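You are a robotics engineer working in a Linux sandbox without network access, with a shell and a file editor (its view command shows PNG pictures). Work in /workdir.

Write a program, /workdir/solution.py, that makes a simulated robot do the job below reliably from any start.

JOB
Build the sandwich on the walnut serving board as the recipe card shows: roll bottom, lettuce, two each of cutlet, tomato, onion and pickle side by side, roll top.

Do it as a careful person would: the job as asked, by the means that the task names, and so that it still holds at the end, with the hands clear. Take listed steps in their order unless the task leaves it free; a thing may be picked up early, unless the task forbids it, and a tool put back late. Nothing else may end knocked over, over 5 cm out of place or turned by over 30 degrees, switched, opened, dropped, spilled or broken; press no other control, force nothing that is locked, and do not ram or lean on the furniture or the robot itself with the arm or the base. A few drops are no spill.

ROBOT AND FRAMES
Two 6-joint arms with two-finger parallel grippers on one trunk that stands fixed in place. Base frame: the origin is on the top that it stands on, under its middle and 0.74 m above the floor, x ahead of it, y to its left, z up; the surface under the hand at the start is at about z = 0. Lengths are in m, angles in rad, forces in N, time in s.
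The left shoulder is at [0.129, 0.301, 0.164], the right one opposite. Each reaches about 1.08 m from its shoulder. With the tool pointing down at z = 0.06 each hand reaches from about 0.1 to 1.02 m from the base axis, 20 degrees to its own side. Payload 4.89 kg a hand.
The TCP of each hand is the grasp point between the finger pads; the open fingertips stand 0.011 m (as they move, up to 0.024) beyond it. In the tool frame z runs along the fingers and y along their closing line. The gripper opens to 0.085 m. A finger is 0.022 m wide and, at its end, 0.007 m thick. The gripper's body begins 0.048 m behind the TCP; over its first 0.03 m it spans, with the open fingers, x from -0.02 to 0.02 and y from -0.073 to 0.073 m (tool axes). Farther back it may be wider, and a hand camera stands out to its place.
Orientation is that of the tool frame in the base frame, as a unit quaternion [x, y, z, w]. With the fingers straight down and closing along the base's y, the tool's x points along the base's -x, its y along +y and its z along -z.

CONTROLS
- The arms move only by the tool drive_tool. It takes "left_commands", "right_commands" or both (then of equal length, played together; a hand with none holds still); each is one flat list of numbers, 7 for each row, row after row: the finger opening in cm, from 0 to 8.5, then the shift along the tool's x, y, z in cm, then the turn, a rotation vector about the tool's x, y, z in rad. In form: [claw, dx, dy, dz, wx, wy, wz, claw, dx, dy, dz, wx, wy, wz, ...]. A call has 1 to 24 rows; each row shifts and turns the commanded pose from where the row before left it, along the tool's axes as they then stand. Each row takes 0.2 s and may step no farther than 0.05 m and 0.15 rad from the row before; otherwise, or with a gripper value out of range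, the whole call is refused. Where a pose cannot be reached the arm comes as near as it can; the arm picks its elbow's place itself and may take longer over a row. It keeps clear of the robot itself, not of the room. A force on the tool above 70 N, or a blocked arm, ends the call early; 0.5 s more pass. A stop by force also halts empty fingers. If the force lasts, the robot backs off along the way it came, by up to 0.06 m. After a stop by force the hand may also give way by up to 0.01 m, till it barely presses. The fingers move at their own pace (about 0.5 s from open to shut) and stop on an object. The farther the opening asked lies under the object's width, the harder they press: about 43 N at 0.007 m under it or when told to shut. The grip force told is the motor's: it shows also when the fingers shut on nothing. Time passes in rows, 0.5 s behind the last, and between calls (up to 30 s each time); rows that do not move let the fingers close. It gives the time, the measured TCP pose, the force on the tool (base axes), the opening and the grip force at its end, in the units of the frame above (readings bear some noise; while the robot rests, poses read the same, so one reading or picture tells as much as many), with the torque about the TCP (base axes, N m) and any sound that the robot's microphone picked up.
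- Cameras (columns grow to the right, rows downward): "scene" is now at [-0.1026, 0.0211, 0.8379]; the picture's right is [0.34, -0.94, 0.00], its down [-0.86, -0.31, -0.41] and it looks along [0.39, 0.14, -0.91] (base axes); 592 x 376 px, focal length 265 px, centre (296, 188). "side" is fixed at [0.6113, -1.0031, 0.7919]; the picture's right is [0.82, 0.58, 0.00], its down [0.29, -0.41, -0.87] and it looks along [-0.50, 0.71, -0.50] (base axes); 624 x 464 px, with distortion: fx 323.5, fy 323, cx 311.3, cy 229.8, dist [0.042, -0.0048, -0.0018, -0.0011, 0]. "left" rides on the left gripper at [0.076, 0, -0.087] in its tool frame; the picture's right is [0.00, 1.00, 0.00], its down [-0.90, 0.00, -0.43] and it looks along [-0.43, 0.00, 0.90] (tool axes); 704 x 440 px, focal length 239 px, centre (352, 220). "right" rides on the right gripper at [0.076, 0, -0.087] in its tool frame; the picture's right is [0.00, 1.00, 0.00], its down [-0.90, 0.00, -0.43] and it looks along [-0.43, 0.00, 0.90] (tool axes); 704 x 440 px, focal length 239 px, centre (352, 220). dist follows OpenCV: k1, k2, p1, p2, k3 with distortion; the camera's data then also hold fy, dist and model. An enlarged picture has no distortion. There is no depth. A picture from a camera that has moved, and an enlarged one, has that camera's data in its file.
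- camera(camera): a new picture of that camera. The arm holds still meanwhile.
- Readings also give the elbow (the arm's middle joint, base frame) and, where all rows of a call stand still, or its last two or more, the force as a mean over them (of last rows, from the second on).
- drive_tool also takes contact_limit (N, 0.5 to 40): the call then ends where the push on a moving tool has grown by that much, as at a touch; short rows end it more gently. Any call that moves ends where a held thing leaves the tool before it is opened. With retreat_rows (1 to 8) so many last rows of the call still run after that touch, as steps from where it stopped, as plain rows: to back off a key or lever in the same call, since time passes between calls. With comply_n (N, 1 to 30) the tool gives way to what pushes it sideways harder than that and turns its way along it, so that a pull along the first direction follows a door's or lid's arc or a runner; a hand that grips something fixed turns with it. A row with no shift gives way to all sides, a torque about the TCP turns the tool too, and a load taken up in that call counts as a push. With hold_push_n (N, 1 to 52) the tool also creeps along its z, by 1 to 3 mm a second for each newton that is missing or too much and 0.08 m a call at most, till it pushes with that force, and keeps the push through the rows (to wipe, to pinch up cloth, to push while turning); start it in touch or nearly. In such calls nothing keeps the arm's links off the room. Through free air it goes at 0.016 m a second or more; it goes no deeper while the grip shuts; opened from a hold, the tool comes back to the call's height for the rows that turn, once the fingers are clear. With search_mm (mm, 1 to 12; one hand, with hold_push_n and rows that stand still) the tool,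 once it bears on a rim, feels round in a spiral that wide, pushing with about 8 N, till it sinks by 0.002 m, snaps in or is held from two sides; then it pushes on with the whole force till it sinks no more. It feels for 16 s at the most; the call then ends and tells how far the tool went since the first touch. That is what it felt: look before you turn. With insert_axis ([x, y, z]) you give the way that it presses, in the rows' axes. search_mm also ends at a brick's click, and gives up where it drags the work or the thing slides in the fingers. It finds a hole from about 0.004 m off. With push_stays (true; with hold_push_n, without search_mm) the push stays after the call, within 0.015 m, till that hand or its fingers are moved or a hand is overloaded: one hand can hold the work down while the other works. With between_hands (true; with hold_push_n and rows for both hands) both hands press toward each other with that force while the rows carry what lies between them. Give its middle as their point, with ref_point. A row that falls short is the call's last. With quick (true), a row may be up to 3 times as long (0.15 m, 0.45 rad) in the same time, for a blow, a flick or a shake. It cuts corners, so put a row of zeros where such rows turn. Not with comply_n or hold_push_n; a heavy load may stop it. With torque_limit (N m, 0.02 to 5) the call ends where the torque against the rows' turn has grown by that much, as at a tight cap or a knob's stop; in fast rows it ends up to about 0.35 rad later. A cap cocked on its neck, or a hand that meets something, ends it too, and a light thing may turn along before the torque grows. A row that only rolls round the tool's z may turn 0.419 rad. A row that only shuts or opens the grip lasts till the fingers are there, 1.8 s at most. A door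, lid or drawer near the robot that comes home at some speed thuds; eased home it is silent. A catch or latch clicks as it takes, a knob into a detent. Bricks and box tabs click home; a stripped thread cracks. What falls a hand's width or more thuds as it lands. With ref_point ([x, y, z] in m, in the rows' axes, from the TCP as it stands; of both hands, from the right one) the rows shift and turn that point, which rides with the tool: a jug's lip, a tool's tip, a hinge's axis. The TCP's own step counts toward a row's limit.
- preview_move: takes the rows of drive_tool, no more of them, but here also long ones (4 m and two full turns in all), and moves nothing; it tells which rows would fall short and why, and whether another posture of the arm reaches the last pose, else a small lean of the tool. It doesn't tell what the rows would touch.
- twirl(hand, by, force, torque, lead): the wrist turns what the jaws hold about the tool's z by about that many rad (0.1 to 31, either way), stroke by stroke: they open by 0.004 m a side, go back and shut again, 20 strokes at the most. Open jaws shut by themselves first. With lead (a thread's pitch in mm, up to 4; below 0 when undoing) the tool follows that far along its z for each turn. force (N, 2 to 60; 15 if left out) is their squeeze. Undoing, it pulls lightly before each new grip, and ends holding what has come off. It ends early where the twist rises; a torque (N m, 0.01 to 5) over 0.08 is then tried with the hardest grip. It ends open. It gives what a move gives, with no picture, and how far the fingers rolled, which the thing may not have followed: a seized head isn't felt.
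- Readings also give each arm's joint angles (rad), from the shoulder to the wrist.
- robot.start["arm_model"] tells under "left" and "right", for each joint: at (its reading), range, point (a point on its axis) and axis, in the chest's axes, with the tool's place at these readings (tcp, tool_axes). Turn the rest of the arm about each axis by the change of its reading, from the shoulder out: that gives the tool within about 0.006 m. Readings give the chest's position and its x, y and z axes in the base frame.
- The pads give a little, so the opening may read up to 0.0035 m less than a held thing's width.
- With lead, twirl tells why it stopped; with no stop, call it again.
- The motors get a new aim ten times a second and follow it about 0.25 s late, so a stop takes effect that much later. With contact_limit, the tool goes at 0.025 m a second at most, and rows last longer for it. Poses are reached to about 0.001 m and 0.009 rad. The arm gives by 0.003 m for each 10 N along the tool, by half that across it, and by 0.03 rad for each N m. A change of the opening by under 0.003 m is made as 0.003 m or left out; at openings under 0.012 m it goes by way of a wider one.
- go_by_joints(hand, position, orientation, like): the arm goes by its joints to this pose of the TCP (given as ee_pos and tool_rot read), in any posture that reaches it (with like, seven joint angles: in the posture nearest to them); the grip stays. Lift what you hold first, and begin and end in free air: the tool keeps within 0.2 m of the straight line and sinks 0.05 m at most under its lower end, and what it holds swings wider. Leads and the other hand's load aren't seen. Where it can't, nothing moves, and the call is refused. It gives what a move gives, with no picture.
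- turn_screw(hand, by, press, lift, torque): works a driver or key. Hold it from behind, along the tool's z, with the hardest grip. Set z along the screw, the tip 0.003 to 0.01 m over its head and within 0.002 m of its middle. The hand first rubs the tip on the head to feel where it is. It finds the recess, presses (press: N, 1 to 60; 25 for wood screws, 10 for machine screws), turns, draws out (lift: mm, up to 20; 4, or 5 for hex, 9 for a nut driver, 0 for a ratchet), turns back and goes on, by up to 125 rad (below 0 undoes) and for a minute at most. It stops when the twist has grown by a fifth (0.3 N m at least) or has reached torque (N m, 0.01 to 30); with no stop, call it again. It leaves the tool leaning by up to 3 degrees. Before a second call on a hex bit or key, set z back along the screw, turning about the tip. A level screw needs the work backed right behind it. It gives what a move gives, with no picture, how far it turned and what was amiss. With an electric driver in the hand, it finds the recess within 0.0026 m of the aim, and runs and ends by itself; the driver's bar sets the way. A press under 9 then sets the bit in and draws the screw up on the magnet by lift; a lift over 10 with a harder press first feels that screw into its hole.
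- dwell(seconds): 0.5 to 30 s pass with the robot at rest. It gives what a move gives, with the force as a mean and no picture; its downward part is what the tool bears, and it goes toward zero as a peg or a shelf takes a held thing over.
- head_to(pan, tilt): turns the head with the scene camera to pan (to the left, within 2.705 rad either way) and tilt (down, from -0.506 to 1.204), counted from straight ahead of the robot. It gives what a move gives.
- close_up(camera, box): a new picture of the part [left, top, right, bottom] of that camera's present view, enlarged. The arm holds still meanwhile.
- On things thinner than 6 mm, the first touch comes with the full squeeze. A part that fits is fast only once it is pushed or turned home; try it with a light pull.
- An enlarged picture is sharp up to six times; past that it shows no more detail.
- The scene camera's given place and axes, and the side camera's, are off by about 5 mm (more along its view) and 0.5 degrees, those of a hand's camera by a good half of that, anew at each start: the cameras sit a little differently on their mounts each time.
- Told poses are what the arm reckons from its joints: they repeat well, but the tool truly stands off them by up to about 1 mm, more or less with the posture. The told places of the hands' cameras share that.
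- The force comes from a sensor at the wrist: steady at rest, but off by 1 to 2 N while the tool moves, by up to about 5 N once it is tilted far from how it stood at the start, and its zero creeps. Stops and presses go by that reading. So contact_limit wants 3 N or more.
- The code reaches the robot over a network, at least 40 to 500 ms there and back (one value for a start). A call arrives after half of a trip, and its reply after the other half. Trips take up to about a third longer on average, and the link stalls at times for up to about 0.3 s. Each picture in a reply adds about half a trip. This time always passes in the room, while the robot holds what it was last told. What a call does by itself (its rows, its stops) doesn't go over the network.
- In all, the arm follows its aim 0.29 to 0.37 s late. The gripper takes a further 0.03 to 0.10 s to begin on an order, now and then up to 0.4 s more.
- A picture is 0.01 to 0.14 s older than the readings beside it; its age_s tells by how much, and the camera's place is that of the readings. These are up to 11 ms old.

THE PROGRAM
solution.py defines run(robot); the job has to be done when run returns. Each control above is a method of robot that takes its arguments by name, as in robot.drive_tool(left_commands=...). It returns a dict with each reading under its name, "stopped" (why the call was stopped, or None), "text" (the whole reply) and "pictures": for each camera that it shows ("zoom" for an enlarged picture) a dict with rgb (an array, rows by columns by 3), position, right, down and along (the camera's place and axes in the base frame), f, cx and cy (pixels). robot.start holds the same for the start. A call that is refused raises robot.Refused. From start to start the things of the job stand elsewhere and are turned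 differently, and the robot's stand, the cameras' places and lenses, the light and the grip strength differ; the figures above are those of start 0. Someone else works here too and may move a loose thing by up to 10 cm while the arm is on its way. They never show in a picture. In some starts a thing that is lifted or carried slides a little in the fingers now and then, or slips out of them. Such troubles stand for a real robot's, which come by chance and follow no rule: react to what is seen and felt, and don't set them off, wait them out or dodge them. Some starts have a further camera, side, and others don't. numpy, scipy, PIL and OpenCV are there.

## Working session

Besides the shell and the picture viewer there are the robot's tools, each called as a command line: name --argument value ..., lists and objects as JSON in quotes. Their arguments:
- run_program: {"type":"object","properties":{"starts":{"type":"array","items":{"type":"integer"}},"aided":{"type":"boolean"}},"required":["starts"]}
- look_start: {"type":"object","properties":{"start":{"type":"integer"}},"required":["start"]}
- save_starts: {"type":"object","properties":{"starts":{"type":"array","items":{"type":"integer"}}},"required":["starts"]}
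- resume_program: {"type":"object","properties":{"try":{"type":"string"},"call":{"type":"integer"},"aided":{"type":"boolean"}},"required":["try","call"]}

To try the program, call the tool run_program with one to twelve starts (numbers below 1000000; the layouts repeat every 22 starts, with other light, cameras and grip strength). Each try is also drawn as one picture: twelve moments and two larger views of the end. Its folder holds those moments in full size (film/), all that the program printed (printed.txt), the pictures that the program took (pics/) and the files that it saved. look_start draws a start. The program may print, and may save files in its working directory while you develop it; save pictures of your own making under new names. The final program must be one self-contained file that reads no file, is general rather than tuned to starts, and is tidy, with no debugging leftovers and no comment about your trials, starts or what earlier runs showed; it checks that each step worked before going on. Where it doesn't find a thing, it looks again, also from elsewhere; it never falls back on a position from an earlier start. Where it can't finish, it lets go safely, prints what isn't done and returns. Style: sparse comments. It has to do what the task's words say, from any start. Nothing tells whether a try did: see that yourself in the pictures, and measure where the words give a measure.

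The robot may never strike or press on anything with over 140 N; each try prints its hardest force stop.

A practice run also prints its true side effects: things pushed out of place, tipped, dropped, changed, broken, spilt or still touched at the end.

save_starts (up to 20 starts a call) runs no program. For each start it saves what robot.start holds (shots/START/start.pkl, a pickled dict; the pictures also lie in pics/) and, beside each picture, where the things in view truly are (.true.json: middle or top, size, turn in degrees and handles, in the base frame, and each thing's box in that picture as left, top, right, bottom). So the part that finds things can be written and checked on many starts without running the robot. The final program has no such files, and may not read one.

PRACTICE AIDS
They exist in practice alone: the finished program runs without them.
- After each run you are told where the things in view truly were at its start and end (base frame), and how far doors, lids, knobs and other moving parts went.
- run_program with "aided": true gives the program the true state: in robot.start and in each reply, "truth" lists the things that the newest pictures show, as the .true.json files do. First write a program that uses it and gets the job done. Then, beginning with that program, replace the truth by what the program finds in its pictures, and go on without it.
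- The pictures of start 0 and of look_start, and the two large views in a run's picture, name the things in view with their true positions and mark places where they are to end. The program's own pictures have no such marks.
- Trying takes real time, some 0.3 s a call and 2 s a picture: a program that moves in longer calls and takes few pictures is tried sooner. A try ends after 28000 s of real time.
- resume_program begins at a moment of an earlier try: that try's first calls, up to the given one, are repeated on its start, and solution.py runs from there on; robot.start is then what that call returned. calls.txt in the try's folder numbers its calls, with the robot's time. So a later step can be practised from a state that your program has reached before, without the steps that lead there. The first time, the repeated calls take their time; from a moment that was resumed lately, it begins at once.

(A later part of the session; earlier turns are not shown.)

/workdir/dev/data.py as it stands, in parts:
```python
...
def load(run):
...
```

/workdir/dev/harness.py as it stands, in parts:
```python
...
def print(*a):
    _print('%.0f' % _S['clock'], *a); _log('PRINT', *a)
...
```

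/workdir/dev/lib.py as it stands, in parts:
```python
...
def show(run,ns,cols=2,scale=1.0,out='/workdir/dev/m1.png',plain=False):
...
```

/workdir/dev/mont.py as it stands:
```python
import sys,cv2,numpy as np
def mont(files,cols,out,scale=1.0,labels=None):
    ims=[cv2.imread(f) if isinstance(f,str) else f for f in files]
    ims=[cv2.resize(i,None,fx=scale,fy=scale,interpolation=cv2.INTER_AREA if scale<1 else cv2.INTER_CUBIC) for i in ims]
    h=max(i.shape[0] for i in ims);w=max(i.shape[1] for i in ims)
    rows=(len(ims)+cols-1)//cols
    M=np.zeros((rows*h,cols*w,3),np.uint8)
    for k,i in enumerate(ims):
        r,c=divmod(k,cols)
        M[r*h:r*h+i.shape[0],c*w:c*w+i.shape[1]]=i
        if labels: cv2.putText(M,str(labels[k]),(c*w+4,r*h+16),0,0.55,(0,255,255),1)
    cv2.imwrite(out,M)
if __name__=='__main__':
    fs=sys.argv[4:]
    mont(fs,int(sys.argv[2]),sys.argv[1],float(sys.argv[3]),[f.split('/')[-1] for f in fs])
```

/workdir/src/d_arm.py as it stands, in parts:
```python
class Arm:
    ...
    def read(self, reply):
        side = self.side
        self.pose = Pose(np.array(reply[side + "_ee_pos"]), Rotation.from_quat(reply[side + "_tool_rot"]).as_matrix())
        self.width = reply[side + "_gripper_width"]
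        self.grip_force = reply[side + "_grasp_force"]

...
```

View /workdir/dev/m1.png

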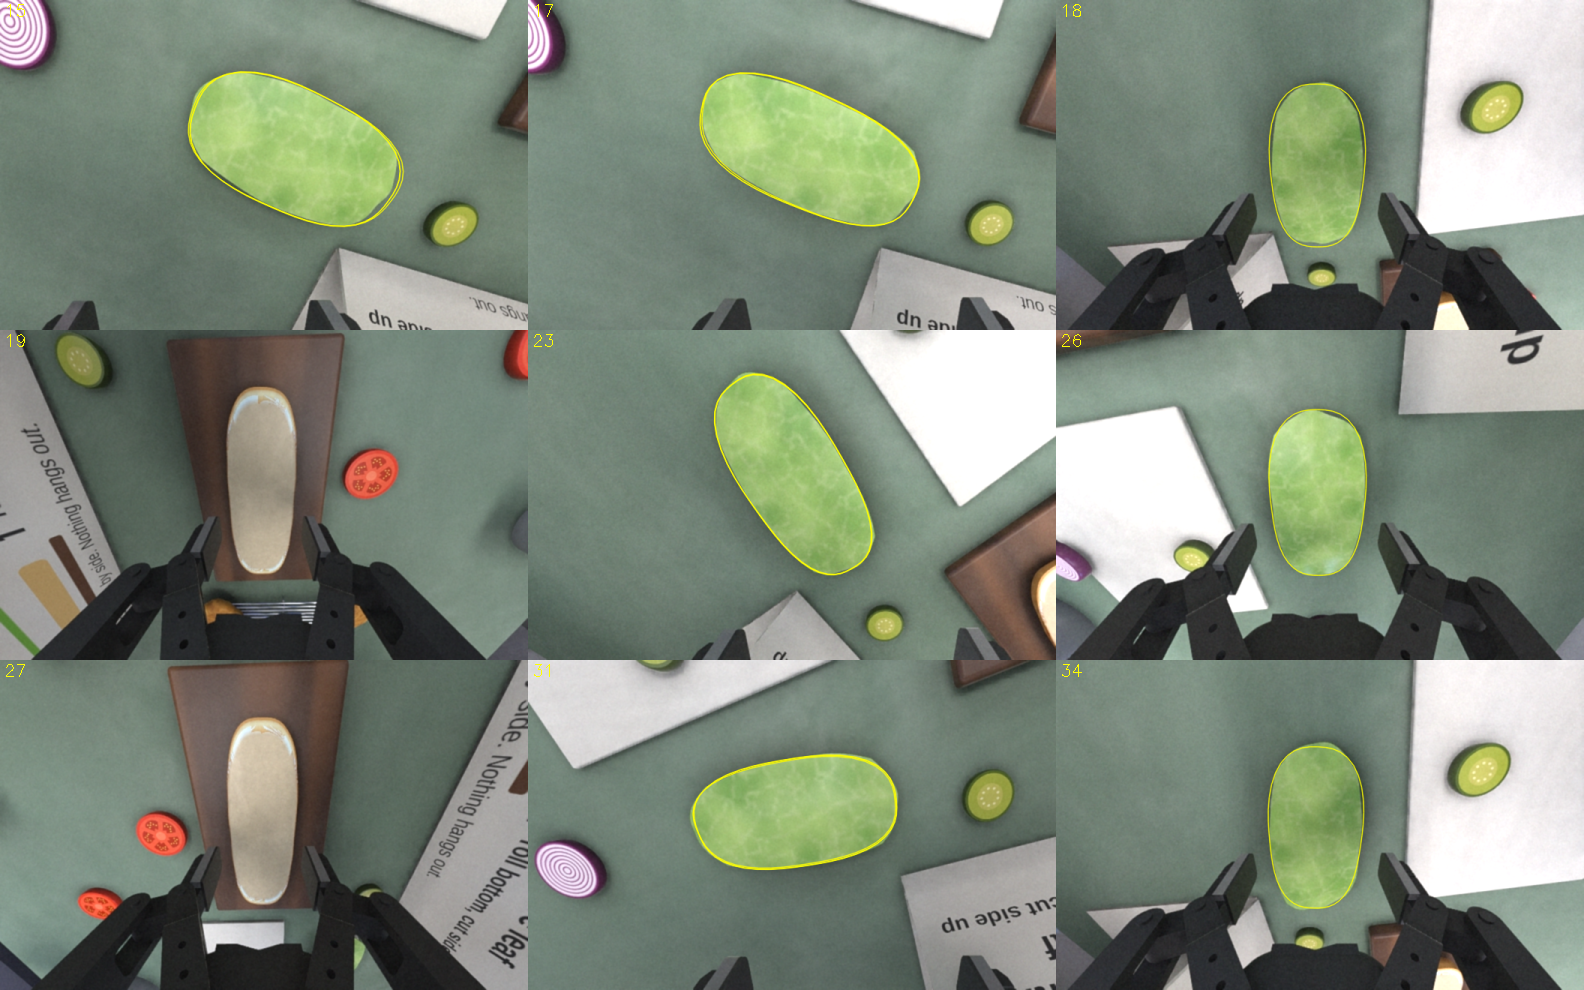

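```bash
cd /workdir; grep -h -A7 "measure in inspect.*lettuce" runs/020_*/log.txt runs/012_*/log.txt runs/017*/log.txt | grep "measure in inspect.*lettuce\|in pick.*lettuce" | cut -c1-130 | awk '$1<135' | head -70; cat runs/020_start15/calls.txt | sed -n 80,135p | cut -c1-200
```

```text
 108.8    measure in inspect [16, 18] lettuce leaf [ 501. -288.   20.] yaw 110 tilt 0.0 q 0.95 | err [ 0.1 -0.7  1.5]
 115.0    fit_outline in pick [19] lettuce leaf [ 500. -284.   20.] yaw 110 tilt 0.0 q 0.97 | err [-0.5  2.6  1.5]
 105.4    measure in inspect [16, 18] lettuce leaf [ 480. -176.   19.] yaw 95 tilt 0.0 q 0.96 | err [-0.6  2.1  0.5]
 110.3    fit_outline in pick [19] lettuce leaf [ 480. -175.   19.] yaw 95 tilt 0.0 q 0.97 | err [-0.5  3.4  0.5]
  93.6    measure in inspect [16, 18] lettuce leaf [ 441. -277.   18.] yaw 97 tilt 0.0 q 0.97 | err [ 0.9  0.1 -1.2]
  98.8    fit_outline in pick [19] lettuce leaf [ 439. -275.   18.] yaw 97 tilt 0.0 q 0.92 | err [-1.1  1.9 -1.2]
  96.8    measure in inspect [14, 16] lettuce leaf [ 448. -333.   22.] yaw 79 tilt 0.0 q 0.95 | err [-0.8  0.   2.5]
 101.2    fit_outline in pick [17] lettuce leaf [ 448. -335.   22.] yaw 78 tilt 0.0 q 0.91 | err [-1.1 -2.5  2.5]
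 103.5    measure in inspect [12, 14] lettuce leaf [ 403. -110.   20.] yaw 81 tilt 0.0 q 0.96 | err [1.1 0.4 0.6]
 108.4    fit_outline in pick [15] lettuce leaf [ 403. -108.   20.] yaw 81 tilt 0.0 q 0.97 | err [1.2 2.  0.6]
 106.3    measure in inspect [16, 18] lettuce leaf [ 442. -259.   16.] yaw 88 tilt 0.0 q 0.96 | err [-0.3  1.4 -2.8]
 111.8    fit_outline in pick [19] lettuce leaf [ 442. -261.   16.] yaw 88 tilt 0.0 q 0.92 | err [-0.4 -0.6 -2.8]
  98.1    measure in inspect [16, 18] lettuce leaf [ 474. -206.   19.] yaw 64 tilt 0.0 q 0.97 | err [-0.7 -0.4  0.2]
 102.1    fit_outline in pick [19] lettuce leaf [ 473. -208.   19.] yaw 63 tilt 0.0 q 0.91 | err [-1.9 -1.5  0.2]
  93.6    measure in inspect [15, 17] lettuce leaf [ 464. -304.   23.] yaw 80 tilt 0.0 q 0.95 | err [-1.1 -0.5  3.8]
  97.8    fit_outline in pick [18] lettuce leaf [ 464. -308.   23.] yaw 80 tilt 0.0 q 0.90 | err [-0.8 -3.9  3.8]
 127.7    measure in inspect [25, 23] lettuce leaf [ 457. -305.   20.] yaw 81 tilt 0.0 q 0.96 | err [ 0.2 -2.   1. ]
 134.2    fit_outline in pick [26] lettuce leaf [ 460. -301.   20.] yaw 82 tilt 0.0 q 0.96 | err [2.6 2.2 1. ]
 115.2    measure in inspect [16, 18] lettuce leaf [ 513. -222.   20.] yaw 113 tilt 0.0 q 0.95 | err [0.  1.  0.8]
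 122.0    fit_outline in pick [19] lettuce leaf [ 512. -221.   20.] yaw 113 tilt 0.0 q 0.97 | err [-1.1  2.5  0.8]
 105.0    measure in inspect [18, 16] lettuce leaf [ 508. -226.   19.] yaw 93 tilt 0.0 q 0.96 | err [-0.  -0.4 -0.2]
 109.9    fit_outline in pick [19] lettuce leaf [ 509. -228.   19.] yaw 92 tilt 0.0 q 0.91 | err [ 1.1 -1.6 -0.2]
 108.3    measure in inspect [18, 16] lettuce leaf [ 447. -106.   19.] yaw 64 tilt 0.0 q 0.99 | err [-0.3 -0.1 -0.2]
 114.3    fit_outline in pick [19] lettuce leaf [ 447. -105.   19.] yaw 64 tilt 0.0 q 0.97 | err [ 0.1  0.9 -0.2]
  97.9    measure in inspect [18, 16] lettuce leaf [ 487. -191.   19.] yaw 70 tilt 0.0 q 0.96 | err [-0.2  0.5  0.4]
 102.3    fit_outline in pick [19] lettuce leaf [ 486. -192.   19.] yaw 69 tilt 0.0 q 0.92 | err [-1.3 -0.8  0.4]
  83.6    measure in inspect [18, 16] lettuce leaf [ 460. -179.   18.] yaw 90 tilt 0.0 q 0.98 | err [ 0.2  0.5 -1.1]
  87.3    fit_outline in pick [19] lettuce leaf [ 460. -177.   18.] yaw 90 tilt 0.0 q 0.97 | err [-0.3  1.8 -1.1]
  84.7    measure in inspect [15, 17] lettuce leaf [ 430. -176.   20.] yaw 89 tilt 0.0 q 0.96 | err [ 0.7 -2.4  1.4]
  88.5    fit_outline in pick [18] lettuce leaf [ 430. -177.   20.] yaw 88 tilt 0.0 q 0.89 | err [ 0.6 -2.6  1.4]
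 108.7    measure in inspect [16, 18] lettuce leaf [ 474. -206.   18.] yaw 63 tilt 0.0 q 0.95 | err [-1.3  0.3 -0.8]
 113.8    fit_outline in pick [19] lettuce leaf [ 474. -206.   18.] yaw 63 tilt 0.0 q 0.96 | err [-1.3 -0.5 -0.8]
  99.5    measure in inspect [15, 17] lettuce leaf [ 481. -176.   19.] yaw 95 tilt 0.0 q 0.96 | err [-0.4  2.2  0.3]
 104.5    fit_outline in pick [18] lettuce leaf [ 480. -175.   19.] yaw 95 tilt 0.0 q 0.97 | err [-0.8  3.4  0.3]
  99.7    measure in inspect [12, 14] lettuce leaf [ 403. -110.   20.] yaw 81 tilt 0.0 q 0.94 | err [1.1 0.1 1. ]
 104.5    fit_outline in pick [15] lettuce leaf [ 403. -108.   20.] yaw 81 tilt 0.0 q 0.97 | err [1.4 2.1 1. ]
  84.2    measure in inspect [18, 16] lettuce leaf [ 459. -116.   20.] yaw 103 tilt 0.0 q 0.96 | err [-1.6  1.   1.5]
  87.6    fit_outline in pick [19] lettuce leaf [ 460. -115.   20.] yaw 103 tilt 0.0 q 0.97 | err [-1.3  2.5  1.5]
  99.1    measure in inspect [16, 18] lettuce leaf [ 500. -288.   21.] yaw 110 tilt 0.0 q 0.93 | err [-1.2 -1.3  2.1]
 105.0    fit_outline in pick [19] lettuce leaf [ 499. -285.   21.] yaw 110 tilt 0.0 q 0.96 | err [-2.   1.7  2.1]
  97.9    measure in inspect [20, 22] lettuce leaf [ 442. -260.   21.] yaw 88 tilt 0.0 q 0.96 | err [0.2 0.2 2.3]
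 102.5    fit_outline in pick [23] lettuce leaf [ 442. -261.   21.] yaw 87 tilt 0.0 q 0.92 | err [-0.3 -1.   2.3]
  89.0    measure in inspect [16, 18] lettuce leaf [ 525. -106.   19.] yaw 75 tilt 0.0 q 0.96 | err [ 1.7  1.1 -0.2]
  93.5    fit_outline in pick [19] lettuce leaf [ 525. -106.   19.] yaw 75 tilt 0.0 q 0.98 | err [ 1.9  1.2 -0.2]
  86.1    measure in inspect [14, 12] lettuce leaf [426. -76.  20.] yaw 103 tilt 0.0 q 0.96 | err [ 0.6 -0.1  0.6]
  89.5    fit_outline in pick [15] lettuce leaf [425. -75.  20.] yaw 104 tilt 0.0 q 0.97 | err [0.1 1.3 0.6]
 117.3    measure in inspect [14, 16] lettuce leaf [ 458. -253.   20.] yaw 76 tilt 0.0 q 0.97 | err [ 0.1 -0.7  1.1]
 123.1    fit_outline in pick [17] lettuce leaf [ 459. -255.   20.] yaw 76 tilt 0.0 q 0.89 | err [ 0.6 -3.   1.1]
 108.4    measure in inspect [16, 18] lettuce leaf [491. -93.  21.] yaw 79 tilt 0.0 q 0.95 | err [0.9 1.4 1.7]
 113.7    fit_outline in pick [19] lettuce leaf [492. -91.  21.] yaw 79 tilt 0.0 q 0.97 | err [1.7 2.9 1.7]
 100.4    measure in inspect [16, 18] lettuce leaf [ 487. -191.   18.] yaw 70 tilt 0.0 q 0.99 | err [-0.1  0.4 -0.6]
 104.7    fit_outline in pick [19] lettuce leaf [ 486. -191.   18.] yaw 69 tilt 0.0 q 0.90 | err [-1.1 -0.3 -0.6]
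  95.2    measure in inspect [15, 17] lettuce leaf [ 452. -193.   18.] yaw 101 tilt 0.0 q 0.97 | err [ 0.4 -0.9 -0.9]
  99.4    fit_outline in pick [18] lettuce leaf [ 454. -193.   18.] yaw 101 tilt 0.0 q 0.92 | err [ 1.8 -1.1 -0.9]
 134.8    measure in inspect [23, 25] lettuce leaf [212.  42.   1.] yaw 105 tilt 0.0 q 0.84 | err [-0.1  0.7 -0.2]
  92.8    measure in inspect [22, 20] lettuce leaf [ 459. -117.   21.] yaw 103 tilt 0.0 q 0.96 | err [-1.8  0.4  2.1]
  96.7    fit_outline in pick [23] lettuce leaf [ 459. -114.   21.] yaw 103 tilt 0.0 q 0.97 | err [-1.6  2.9  2.1]
 126.2    measure in inspect [27, 29] lettuce leaf [230. 120.  14.] yaw 102 tilt 0.0 q 0.69 | err [-0.5  0.7  1.1]
 129.1    fit_outline in pick [30] lettuce leaf [231. 122.  14.] yaw 104 tilt 0.0 q 0.75 | err [1.  2.9 1.1]
  92.7    measure in inspect [16, 18] lettuce leaf [ 525. -106.   18.] yaw 75 tilt 0.0 q 0.99 | err [ 1.8  1.1 -0.6]
  97.0    fit_outline in pick [19] lettuce leaf [ 525. -106.   18.] yaw 75 tilt 0.0 q 0.98 | err [ 1.8  0.9 -0.6]
  96.5    measure in inspect [16, 18] lettuce leaf [ 460. -114.   20.] yaw 86 tilt 0.0 q 0.96 | err [-0.2  0.4  0.7]
 100.8    fit_outline in pick [19] lettuce leaf [ 460. -111.   20.] yaw 86 tilt 0.0 q 0.97 | err [-0.   2.8  0.7]
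80 158.4 s preview_move
81 161.2 s drive_tool
82 161.7 s camera
83 163.6 s drive_tool
84 168.1 s drive_tool
85 169.6 s drive_tool
86 171.4 s drive_tool
87 171.8 s preview_move
88 173.6 s drive_tool
89 174.0 s camera
90 175.7 s drive_tool
91 177.8 s drive_tool
92 178.2 s preview_move
93 181.1 s drive_tool
94 181.4 s camera
95 183.8 s drive_tool
96 184.1 s camera
97 185.4 s preview_move
98 188.3 s drive_tool
99 188.7 s camera
100 189.3 s close_up
101 191.6 s drive_tool
102 192.0 s camera
103 192.6 s close_up
104 195.2 s preview_move
105 197.3 s drive_tool
106 198.9 s drive_tool
107 203.6 s drive_tool
108 207.7 s drive_tool
109 209.4 s drive_tool
110 210.8 s drive_tool
111 212.9 s drive_tool
112 213.3 s preview_move
113 215.3 s drive_tool
114 215.8 s camera
115 216.4 s close_up
116 218.6 s drive_tool
117 219.1 s camera
118 219.7 s close_up
119 222.3 s preview_move
120 224.6 s drive_tool
121 225.0 s camera
122 226.9 s drive_tool
123 231.4 s drive_tool
124 233.4 s drive_tool
125 234.8 s drive_tool
126 236.3 s drive_tool
127 237.8 s drive_tool
128 239.2 s drive_tool
129 240.7 s drive_tool
130 242.2 s drive_tool
131 243.6 s drive_tool
132 245.7 s drive_tool
133 246.1 s preview_move
134 249.4 s drive_tool
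135 249.8 s camera
```

```bash
cd /workdir; python3 - <<'EOF'
import sys; sys.path.insert(0,'dev')
from lib import *
show('/workdir/runs/020_start15',[26,28,32,36,39,43,46,62,73],3,.75,plain=True)
EOF
ls runs/020_start15 runs/020_start15/film; cat runs/020_start15/printed.txt | tail -5
```

```text
runs/020_start15:
calls.txt
film
film.png
log.pkl
log.txt
pics
printed.txt
solution.py

runs/020_start15/film:
00_0s.png
01_22s.png
02_50s.png
03_76s.png
04_102s.png
05_132s.png
06_168s.png
07_211s.png
08_264s.png
09_310s.png
10_385s.png
11_476s.png
274 Trying again: a finger met something beside the cutlet.
391 Trying again: a finger met something beside the cutlet.
455 Trying again: a finger met something beside the cutlet.
467 Stopped: the cutlet couldn't be laid.
476 Not done: cutlet, tomato slice, onion slice, pickle chip, roll top.
```

View /workdir/dev/m1.png

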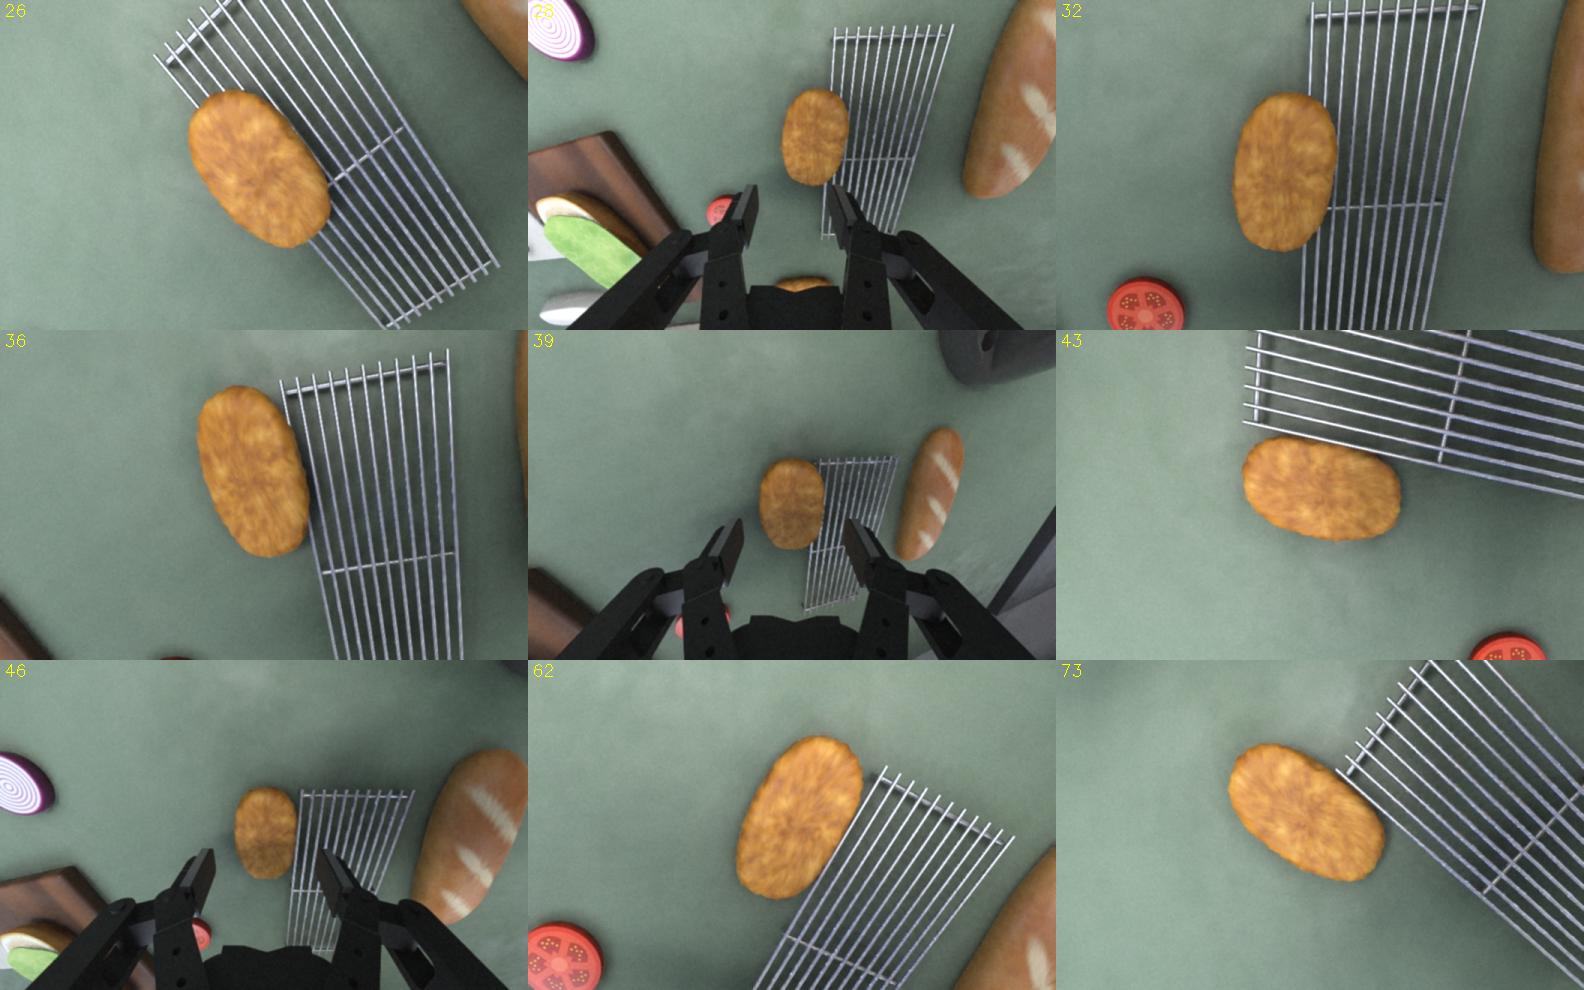

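```bash
cd /workdir; cat > solution.py <<'EOF'
def run(robot):
    print(robot.start["text"][:900])
EOF
```

```text
(no output)
```

resume_program --try "020_start15" --call 124 --aided true

```text
start 15: the program ran to its end; ended at 234 s after 0 calls; force stops 0; side effects: hero cutlet0 broken; hero cutlet0 is still touched; picture: runs/021_start15/film.png
truly, at the start (base frame, m): roll bottom middle [0.415, 0.493, 0.01], turned 164.0 degrees; lettuce leaf middle [0.481, -0.178, 0.019], its own corners [[0.447, -0.121, 0.017], [0.458, -0.237, 0.018], [0.513, -0.232, 0.018], [0.504, -0.117, 0.017]], 100% lying open; fried cutlet middle [0.255, 0.232, 0.021], turned 82.0 degrees; fried cutlet middle [0.485, 0.178, 0.008], turned 179.0 degrees; tomato slice middle [0.248, -0.153, 0.011], turned -90.0 degrees; tomato slice middle [0.336, 0.113, 0.005], turned -77.0 degrees; red onion slice middle [0.148, 0.036, 0.005], turned 23.0 degrees; red onion slice middle [0.338, -0.175, 0.011], turned -173.0 degrees; pickle chip middle [0.121, -0.277, 0.005], turned 179.0 degrees; pickle chip middle [0.52, -0.347, 0.005], turned 147.0 degrees; roll top middle [0.26, 0.387, 0.013], turned 1.0 degrees; walnut serving board middle [0.356, -0.019, 0.008], turned 6.0 degrees; upturned relish dish middle [0.481, -0.178, 0.01], turned -85.0 degrees; recipe card middle [0.644, 0.092, 0.133], turned -85.0 degrees; small draining rack middle [0.285, 0.263, 0.007], turned -97.0 degrees; white prep mat middle [0.29, -0.225, 0.003], turned -90.0 degrees
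truly, at the end (base frame, m): roll bottom middle [0.36, -0.017, 0.026], turned -173.0 degrees; lettuce leaf middle [0.362, -0.017, 0.037], its own corners [[0.308, -0.055, 0.038], [0.423, -0.034, 0.037], [0.413, 0.019, 0.038], [0.299, 0.001, 0.037]], 100% lying open; fried cutlet middle [0.217, 0.217, 0.008], turned 84.0 degrees; fried cutlet middle [0.485, 0.178, 0.008], turned 179.0 degrees; tomato slice middle [0.248, -0.153, 0.011], turned -90.0 degrees; tomato slice middle [0.336, 0.113, 0.005], turned -77.0 degrees; red onion slice middle [0.148, 0.036, 0.005], turned 23.0 degrees; red onion slice middle [0.338, -0.175, 0.011], turned -173.0 degrees; pickle chip middle [0.121, -0.277, 0.005], turned 179.0 degrees; pickle chip middle [0.52, -0.347, 0.005], turned 147.0 degrees; roll top middle [0.26, 0.387, 0.013], turned 1.0 degrees; walnut serving board middle [0.356, -0.019, 0.008], turned 6.0 degrees; small draining rack middle [0.283, 0.275, 0.007], turned -97.0 degrees; recipe card middle [0.644, 0.092, 0.133], turned -85.0 degrees; white prep mat middle [0.29, -0.225, 0.003], turned -90.0 degrees
clock: 233.4
left_ee_pos: [0.2148, 0.2131, 0.0305]
left_tool_rot: [0.04, 0.988, 0.151, 0.004]
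left_ft_force: [0.8, 0.7, 0.2]
left_mean force: [0.77, 1.09, 1.34]
left_moment: [-0.16, 0.09, 0.06]
left_gripper_width: 0.0516
left_grasp_force: 0.3
left_joint angles: [0.641, -0.129, 0.0, 2.601, 2.304, 1.824, 0.583]
left_elbow: [0.0121, 0.447, 0.585]
right_ee_pos: [0.159, -0.7606, 0.3598]
right_tool_rot: [0.565, 0.825, 0.0, 0.0]
right_ft_force: [0.1, 0.0, 0.1]
right_mean force: [-0.07, -0.15, 0.2]
right_moment: [0.0, 0.01, 0.01]
right_gripper_width: 0.0853
right_grasp_force: 0.1
right_joint angles: [-1.676, -0.389, 0.0, 1.847, 1.456, 1.571, -0.475]
right_elbow: [0.0838, -0.26, 0.557]
left joints allow a turn about the tool's z of: [3.491, -2.443]
chest position: [-0.0, 0.0, 0.1639]
chest axes: [[1.0, 0.0, 0.0], [0.0, 1.0, 0.0], [0.0, 0.0, 1.0]]
head pan, tilt: [0.243, 1.133]
stopped in row 1 (l
```

resume_program --try "020_start15" --call 123 --aided true

```text
start 15: the program ran to its end; ended at 232 s after 0 calls; force stops 0; side effects: none; picture: runs/022_start15/film.png
truly, at the start (base frame, m): roll bottom middle [0.415, 0.493, 0.01], turned 164.0 degrees; lettuce leaf middle [0.481, -0.178, 0.019], its own corners [[0.447, -0.121, 0.017], [0.458, -0.237, 0.018], [0.513, -0.232, 0.018], [0.504, -0.117, 0.017]], 100% lying open; fried cutlet middle [0.255, 0.232, 0.021], turned 82.0 degrees; fried cutlet middle [0.485, 0.178, 0.008], turned 179.0 degrees; tomato slice middle [0.248, -0.153, 0.011], turned -90.0 degrees; tomato slice middle [0.336, 0.113, 0.005], turned -77.0 degrees; red onion slice middle [0.148, 0.036, 0.005], turned 23.0 degrees; red onion slice middle [0.338, -0.175, 0.011], turned -173.0 degrees; pickle chip middle [0.121, -0.277, 0.005], turned 179.0 degrees; pickle chip middle [0.52, -0.347, 0.005], turned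 147.0 degrees; roll top middle [0.26, 0.387, 0.013], turned 1.0 degrees; walnut serving board middle [0.356, -0.019, 0.008], turned 6.0 degrees; upturned relish dish middle [0.481, -0.178, 0.01], turned -85.0 degrees; recipe card middle [0.644, 0.092, 0.133], turned -85.0 degrees; small draining rack middle [0.285, 0.263, 0.007], turned -97.0 degrees; white prep mat middle [0.29, -0.225, 0.003], turned -90.0 degrees
truly, at the end (base frame, m): roll bottom middle [0.36, -0.017, 0.026], turned -173.0 degrees; lettuce leaf middle [0.362, -0.017, 0.037], its own corners [[0.308, -0.055, 0.038], [0.423, -0.034, 0.037], [0.413, 0.019, 0.038], [0.299, 0.001, 0.037]], 100% lying open; fried cutlet middle [0.218, 0.218, 0.014], turned 87.0 degrees; fried cutlet middle [0.485, 0.178, 0.008], turned 179.0 degrees; tomato slice middle [0.248, -0.153, 0.011], turned -90.0 degrees; tomato slice middle [0.336, 0.113, 0.005], turned -77.0 degrees; red onion slice middle [0.148, 0.036, 0.005], turned 23.0 degrees; red onion slice middle [0.338, -0.175, 0.011], turned -173.0 degrees; pickle chip middle [0.121, -0.277, 0.005], turned 179.0 degrees; pickle chip middle [0.52, -0.347, 0.005], turned 147.0 degrees; roll top middle [0.26, 0.387, 0.013], turned 1.0 degrees; walnut serving board middle [0.356, -0.019, 0.008], turned 6.0 degrees; small draining rack middle [0.282, 0.274, 0.007], turned -97.0 degrees; recipe card middle [0.644, 0.092, 0.133], turned -85.0 degrees; white prep mat middle [0.29, -0.225, 0.003], turned -90.0 degrees
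clock: 231.4
left_ee_pos: [0.2151, 0.2128, 0.0308]
left_tool_rot: [0.043, 0.988, 0.15, 0.005]
left_ft_force: [1.0, 1.7, 0.0]
left_moment: [-0.24, 0.09, 0.04]
left_gripper_width: 0.0708
left_grasp_force: 0.1
left_joint angles: [0.642, -0.131, 0.0, 2.601, 2.306, 1.826, 0.576]
left_elbow: [0.0121, 0.4482, 0.5848]
right_ee_pos: [0.1591, -0.7603, 0.3599]
right_tool_rot: [0.565, 0.825, 0.0, 0.0]
right_ft_force: [-0.1, -0.1, 0.1]
right_moment: [0.02, -0.01, 0.01]
right_gripper_width: 0.0853
right_grasp_force: 0.0
right_joint angles: [-1.676, -0.389, 0.0, 1.847, 1.456, 1.571, -0.475]
right_elbow: [0.0839, -0.2602, 0.5569]
left joints allow a turn about the tool's z of: [3.491, -2.443]
chest position: [-0.0, 0.0, 0.1639]
chest axes: [[1.0, 0.0, 0.0], [0.0, 1.0, 0.0], [0.0, 0.0, 1.0]]
head pan, tilt: [0.243, 1.133]
```

```bash
cd /workdir; cat > dev/slips.py <<'EOF'
import sys,glob,re,pickle,numpy as np
rows=[]
for d in sorted(sum([glob.glob('runs/'+a+'_*') for a in sys.argv[1:]],[])):
    try: L=open(d+'/log.txt').read().split('\n')
    except: continue
    ev=[e for e in pickle.load(open(d+'/log.pkl','rb'))['events'] if e['who'] in('pick','seize')]
    k=-1; cur=None; n=0
    for l in L:
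        if 'fit_outline in pick' in l or 'fit_outline in seize' in l:
            k+=1; e=ev[k]; R=e['piece'][2]; n+=1
            cur=dict(run=d[5:],n=n,kind=e['piece'][0],side=np.degrees(np.arcsin(abs(R[2,1]))),along=np.degrees(np.arcsin(abs(R[2,0]))),z=e['piece'][1][2],f=[],out='ok',stop='',tool=tool,t=l.split()[0]); rows.append(cur); phase='lift'
        elif 'approach' in l: tool=re.search(r'tool tilt (\d+)',l).group(1)
        elif cur and 'set_opening' in l and phase=='lift' and cur['out']=='ok': cur['f'].append(l.split('->')[1].split('fz')[0].replace('force','').strip())
        elif cur and ' place call' in l: phase='carry'
        elif cur and 'left the tool' in l: cur['stop']+=phase+' '+re.search(r'row \d+',l).group(0)+'; '
        elif cur and 'Trying again' in l and cur['out']=='ok': cur['out']=l.split('again: ')[1][:40]
        elif ' find call' in l: cur=None
for r in rows:
    if 'slipped' in r['out'] or 'hold' in r['out'] or r['stop'] or (r['kind'] in('cutlet','roll top','roll bottom') and r['side']>4):
        print('%-13s #%2d t%6s %-12s side %4.1f along %4.1f z %.3f tool %2s %s | %s %s'%(r['run'],r['n'],r['t'],r['kind'],r['side'],r['along'],r['z'],r['tool'],r['f'],r['stop'],'' if r['out']=='ok' else 'SLIP' if 'slip' in r['out'] else r['out']))
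import collections
for k in set(r['kind'] for r in rows):
    f=np.array([float(r['f'][-1].split()[-1]) for r in rows if r['kind']==k and r['f']]); print(k,len(f),np.percentile(f,[0,10,50,90,100]).round(1))
EOF
python3 dev/slips.py 009 010 011 012 020
```

```text
009_start0    # 3 t 145.9 cutlet       side  0.0 along  0.0 z 0.021 tool  8 ['0.0523  7.20'] | lift row 3;  SLIP
010_start13   # 5 t 211.4 tomato slice side  0.0 along  0.0 z 0.011 tool  8 ['0.0467  2.00'] | carry row 6;  SLIP
010_start13   # 9 t 374.5 onion slice  side  0.0 along  0.0 z 0.004 tool  8 ['0.0461  3.40'] | carry row 14;  SLIP
010_start14   # 3 t 146.6 cutlet       side 12.3 along 11.3 z 0.017 tool 17 ['0.0533  1.30', '0.0515  4.70'] |  
010_start14   #10 t 475.2 pickle chip  side  0.0 along  0.0 z 0.004 tool  0 ['0.0328  2.70'] | lift row 1;  
010_start17   # 4 t 167.9 cutlet       side  0.0 along  0.0 z 0.021 tool  0 ['0.0531  1.90'] | lift row 4;  SLIP
010_start17   # 5 t 200.9 cutlet       side  0.0 along  0.0 z 0.021 tool  0 ['0.0527  1.60'] | carry row 6;  SLIP
010_start17   # 6 t 236.4 cutlet       side 11.3 along 16.1 z 0.018 tool 20 ['0.0531  2.40'] |  
010_start17   # 8 t 307.6 tomato slice side  0.0 along  0.0 z 0.011 tool  0 ['0.0468  2.00'] | carry row 10;  SLIP
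010_start17   #13 t 506.0 pickle chip  side  0.0 along  0.0 z 0.004 tool  0 ['0.0319  1.70'] | carry row 8;  SLIP
010_start17   #14 t 540.1 pickle chip  side  0.0 along  0.0 z 0.004 tool  0 ['0.0319  2.40'] | lift row 1;  
010_start19   # 3 t 147.9 cutlet       side  0.0 along  0.0 z 0.021 tool  0 ['0.0532  2.00'] | lift row 1;  
010_start19   # 5 t 249.2 tomato slice side  0.0 along  0.0 z 0.012 tool  0 ['0.0467  3.40'] | lift row 1;  
010_start19   # 6 t 312.7 tomato slice side  0.0 along  0.0 z 0.004 tool  0 ['0.0484  3.40'] | lift row 1;  
010_start2    # 3 t 134.3 cutlet       side 10.9 along  7.3 z 0.015 tool 20 ['0.0532  1.60'] |  
010_start20   # 1 t  50.1 roll bottom  side  9.3 along  0.4 z 0.013 tool  9 ['0.0469  2.10'] |  
010_start20   # 3 t 159.1 cutlet       side 26.5 along  1.4 z 0.018 tool 27 ['0.0519  0.60', '0.0504  4.80'] | lift row 3;  SLIP
010_start20   # 5 t 238.9 cutlet       side 27.1 along  0.4 z 0.017 tool 27 ['0.0528  1.30', '0.0508  4.50'] | lift row 4;  SLIP
010_start20   # 6 t 280.8 cutlet       side 25.6 along  2.0 z 0.016 tool 26 ['0.0519  0.00', '0.0499  2.40'] | lift row 1;  SLIP
010_start20   # 7 t 322.1 cutlet       side 25.3 along  0.9 z 0.016 tool 25 ['0.0528  1.80'] | lift row 1;  SLIP
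010_start20   # 8 t 364.3 cutlet       side 25.7 along  0.1 z 0.015 tool 26 [] |  the cutlet is no longer where it was.
010_start20   #10 t 452.4 tomato slice side  0.0 along  0.0 z 0.012 tool  0 ['0.0493  7.70'] | lift row 1; carry row 7;  SLIP
010_start20   #13 t 589.7 onion slice  side  0.0 along  0.0 z 0.004 tool  0 ['0.0460  3.20'] | carry row 17;  SLIP
010_start20   #17 t 876.0 pickle chip  side  6.4 along 17.7 z 0.011 tool 26 ['0.0319  2.20'] | carry row 11;  
010_start3    # 3 t 162.4 cutlet       side 13.0 along 18.9 z 0.020 tool 37 ['0.0496  17.60'] | lift row 1;  
010_start3    # 4 t 200.2 cutlet       side  0.0 along  0.0 z 0.008 tool  0 ['0.0544  0.00', '0.0517  6.80'] | lift row 1;  
010_start3    # 5 t 248.1 tomato slice side  0.0 along  0.0 z 0.012 tool  0 ['0.0473  2.20'] | lift row 4;  SLIP
010_start3    # 7 t 330.7 tomato slice side  0.0 along  0.0 z 0.011 tool  0 ['0.0477  7.60'] | lift row 1;  
010_start4    # 1 t  44.5 roll bottom  side  7.9 along  0.0 z 0.014 tool  8 [] |  the roll bottom is no longer where it wa
010_start4    # 6 t 261.9 tomato slice side  0.0 along  0.0 z 0.011 tool  0 ['0.0468  1.70'] | lift row 3;  
010_start6    # 1 t  44.7 roll bottom  side  9.4 along  1.3 z 0.013 tool  9 ['0.0488  1.70'] |  
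010_start6    # 4 t 174.8 cutlet       side  8.0 along 12.2 z 0.017 tool 15 ['0.0532  2.40'] |  
010_start6    # 6 t 263.1 tomato slice side  0.5 along  9.5 z 0.009 tool 24 ['0.0469  6.70'] | lift row 2;  
010_start6    # 9 t 413.1 pickle chip  side  0.0 along  0.0 z 0.010 tool  0 ['0.0319  2.30'] | lift row 1;  
012_start1    # 5 t 230.4 tomato slice side  0.0 along  0.0 z 0.004 tool  0 ['0.0483  5.90'] | lift row 1;  
012_start1    # 6 t 273.6 tomato slice side  0.0 along  0.0 z 0.010 tool  0 ['0.0472  1.40'] | carry row 18;  SLIP
012_start1    # 7 t 314.6 onion slice  side  0.0 along  0.0 z 0.004 tool 24 ['0.0445  21.00'] | lift row 1;  
012_start10   # 3 t 128.6 cutlet       side  0.0 along  0.0 z 0.020 tool  0 ['0.0514  0.10', '0.0588  0.00', '0.0525  0.00', '0.0595  0.10', '0.0497  4.10'] | lift row 1; lift row 1;  
012_start10   # 5 t 210.2 tomato slice side  0.0 along  0.0 z 0.004 tool  0 ['0.0469  2.70'] | lift row 1;  
012_start10   # 6 t 243.5 tomato slice side  0.0 along  0.0 z 0.004 tool  0 ['0.0473  1.20'] | lift row 1;  
012_start10   #10 t 391.0 pickle chip  side  0.0 along  0.0 z 0.004 tool  0 ['0.0325  2.00'] | lift row 1;  
012_start11   # 4 t 163.5 cutlet       side  0.0 along  0.0 z 0.021 tool  8 ['0.0528  2.60'] | lift row 1;  
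012_start11   #10 t 378.1 pickle chip  side  0.0 along  0.0 z 0.004 tool  0 ['0.0336  0.00', '0.0405  0.00', '0.0308  2.80'] | lift row 1;  
012_start12   # 3 t 164.7 cutlet       side  0.0 along  0.0 z 0.008 tool  0 ['0.0516  1.80'] |  SLIP
012_start12   # 5 t 264.7 cutlet       side 11.8 along 17.2 z 0.018 tool 21 ['0.0524  3.60'] |  
012_start12   # 7 t 360.9 tomato slice side  0.0 along  0.0 z 0.004 tool 24 ['0.0467  2.00'] | lift row 4;  SLIP
012_start12   # 8 t 474.6 tomato slice side  0.0 along  0.0 z 0.004 tool 24 ['0.0472  2.00'] | lift row 1;  
012_start15   # 4 t 199.8 cutlet       side  0.0 along  0.0 z 0.008 tool  0 ['0.0520  0.00', '0.0588  0.00', '0.0508  1.80'] | lift row 1;  
012_start15   # 5 t 246.7 tomato slice side  0.0 along  0.0 z 0.004 tool  0 ['0.0472  5.30'] | lift row 1;  
012_start15   # 6 t 295.9 tomato slice side  0.0 along  0.0 z 0.010 tool  0 ['0.0464  1.40'] | carry row 11;  SLIP
012_start19   # 5 t 254.4 tomato slice side  0.0 along  0.0 z 0.010 tool  0 ['0.0467  3.00'] | lift row 1;  
012_start2    # 3 t 129.2 cutlet       side  9.3 along  6.9 z 0.015 tool 19 ['0.0528  3.30'] |  
012_start2    # 5 t 198.2 tomato slice side  0.0 along  0.0 z 0.004 tool  0 ['0.0473  1.60'] | lift row 1;  
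012_start2    # 6 t 231.2 tomato slice side  0.0 along  0.0 z 0.004 tool  0 ['0.0484  3.90'] | lift row 1; lift row 3;  SLIP
012_start2    #10 t 368.8 pickle chip  side  0.0 along  0.0 z 0.004 tool 16 ['0.0319  1.60'] | carry row 16;  SLIP
012_start20   # 3 t 163.3 cutlet       side 27.7 along  0.7 z 0.017 tool 16 ['0.0519  1.10', '0.0587  0.00', '0.0517  3.10'] | lift row 4;  SLIP
012_start20   # 4 t 202.2 cutlet       side 24.4 along  0.3 z 0.016 tool 16 ['0.0524  1.10', '0.0592  0.00', '0.0517  2.40'] | lift row 4;  SLIP
012_start20   # 5 t 243.2 cutlet       side 22.8 along  0.9 z 0.016 tool 16 ['0.0524  2.30'] |  
012_start4    # 4 t 189.1 cutlet       side  0.6 along 20.5 z 0.020 tool 21 ['0.0517  0.00', '0.0596  0.10', '0.0500  4.90'] | lift row 1;  
012_start4    # 6 t 268.1 tomato slice side  0.0 along  0.0 z 0.010 tool 16 ['0.0463  1.70'] | lift row 1;  
012_start5    # 3 t 174.3 cutlet       side  5.3 along 12.6 z 0.015 tool  6 ['0.0524  3.80'] |  
012_start5    # 6 t 307.5 tomato slice side  0.0 along  0.0 z 0.004 tool  0 ['0.0476  5.60'] | lift row 1;  
012_start7    # 6 t 235.7 tomato slice side  0.0 along  0.0 z 0.004 tool  0 ['0.0476  4.90'] | lift row 1;  
012_start7    # 7 t 304.5 onion slice  side  0.0 along  0.0 z 0.004 tool 32 ['0.0460  1.70'] | lift row 1;  
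012_start7    #10 t 404.0 pickle chip  side  0.0 along  0.0 z 0.004 tool  0 ['0.0332  0.00', '0.0404  0.10', '0.0308  1.30'] | lift row 1; lift row 1;  
012_start9    #10 t 502.5 pickle chip  side  0.0 along  0.0 z 0.010 tool  8 ['0.0324  2.20'] | carry row 7;  SLIP
020_start108  # 3 t 205.3 cutlet       side  0.0 along  0.0 z 0.008 tool  0 ['0.0528  3.30'] | lift row 1;  
020_start15   # 3 t 161.2 cutlet       side  0.0 along  0.0 z 0.021 tool  0 ['0.0524  3.30'] | carry row 4;  SLIP
020_start15   # 4 t 224.6 cutlet       side 17.3 along  0.2 z 0.015 tool 17 ['0.0516  0.30', '0.0588  0.00', '0.0508  0.00', '0.0588  0.30', '0.0488  0.10', '0.0588  0.10', '0.0476  0.00'] | lift row 1;  the fingers didn't get hold of the cutle
020_start15   # 6 t 337.6 cutlet       side  0.0 along  0.0 z 0.008 tool  0 ['0.0540  0.20', '0.0592  0.00', '0.0508  2.30'] | lift row 1;  
020_start16   # 4 t 183.7 cutlet       side 10.1 along 10.2 z 0.015 tool 14 ['0.0524  3.20'] |  
020_start18   # 6 t 244.7 tomato slice side  0.0 along  0.0 z 0.004 tool  8 ['0.0468  1.90'] | lift row 4;  SLIP
020_start18   #11 t 399.4 pickle chip  side  0.0 along  0.0 z 0.004 tool 16 ['0.0324  0.10', '0.0403  0.10', '0.0305  1.10', '0.0401  0.00', '0.0293  2.00'] | lift row 1;  
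020_start19   # 5 t 236.0 tomato slice side  0.0 along  0.0 z 0.010 tool  0 ['0.0467  3.40'] | lift row 2;  
020_start21   # 4 t 194.0 cutlet       side  0.0 along  0.0 z 0.021 tool  0 ['0.0528  2.70'] | lift row 1;  
020_start21   #11 t 470.4 pickle chip  side  0.0 along  0.0 z 0.010 tool  0 ['0.0324  1.60'] | carry row 10;  SLIP
020_start26   # 3 t 169.4 cutlet       side  0.4 along 11.9 z 0.015 tool 12 ['0.0528  2.90'] | lift row 1;  
020_start26   # 5 t 261.2 tomato slice side  0.0 along  0.0 z 0.010 tool  0 ['0.0477  0.50', '0.0560  0.10', '0.0451  2.10'] | lift row 1;  
020_start26   # 6 t 304.3 tomato slice side  0.0 along  0.0 z 0.010 tool 16 ['0.0467  2.20'] | lift row 1;  
020_start34   # 3 t 144.5 cutlet       side  0.0 along  0.0 z 0.008 tool  0 ['0.0515  1.00', '0.0589  0.10', '0.0512  1.80'] | lift row 1;  SLIP
020_start34   # 5 t 238.0 cutlet       side 12.6 along 16.6 z 0.018 tool 21 ['0.0525  2.40'] |  
020_start36   # 2 t  97.8 lettuce leaf side  0.0 along  0.0 z 0.023 tool  0 ['0.0592  0.00'] |  SLIP
020_start36   # 3 t 134.2 lettuce leaf side  0.0 along  0.0 z 0.020 tool  0 ['0.0592  0.40'] |  SLIP
020_start36   # 4 t 174.9 lettuce leaf side  0.0 along  0.0 z 0.017 tool  0 ['0.0592  0.20'] |  SLIP
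020_start36   # 5 t 209.2 lettuce leaf side  0.0 along  0.0 z 0.018 tool  0 ['0.0592  0.10'] |  SLIP
020_start36   # 6 t 249.2 lettuce leaf side  0.0 along  0.0 z 0.017 tool  0 ['0.0592  0.10'] |  SLIP
020_start36   # 7 t 279.5 lettuce leaf side  0.0 along  0.0 z 0.016 tool  0 ['0.0592  0.10'] |  SLIP
020_start36   # 8 t 315.1 lettuce leaf side  0.0 along  0.0 z 0.019 tool  0 ['0.0592  0.10'] |  SLIP
020_start36   # 9 t 350.9 lettuce leaf side  0.0 along  0.0 z 0.017 tool  0 ['0.0592  0.20'] |  SLIP
020_start47   # 4 t 238.1 cutlet       side 12.1 along 18.9 z 0.019 tool 37 ['0.0528  4.10'] |  
020_start50   # 3 t 163.6 cutlet       side  0.0 along  0.0 z 0.021 tool  0 ['0.0527  2.70'] | lift row 1;  
020_start50   # 4 t 201.6 cutlet       side  9.7 along 12.6 z 0.016 tool 16 ['0.0527  2.60'] |  
020_start50   #11 t 450.6 pickle chip  side  0.0 along  0.0 z 0.004 tool  0 ['0.0319  0.40', '0.0399  0.10', '0.0309  1.40'] | lift row 1;  
020_start61   # 3 t 166.9 cutlet       side  0.0 along  0.0 z 0.008 tool 24 ['0.0524  3.90'] | carry row 7;  SLIP
lettuce leaf 42 [0.  0.  0.1 0.2 0.4]
roll top 28 [1.6 1.7 2.2 2.9 3.1]
pickle chip 62 [1.3 1.3 1.9 2.3 3.1]
cutlet 81 [ 0.   1.8  3.1  4.8 17.6]
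tomato slice 74 [1.2 1.6 2.2 3.9 7.7]
roll bottom 35 [1.6 1.9 2.5 3.  3.2]
onion slice 74 [ 1.7  2.7  3.5  4.4 21. ]
```

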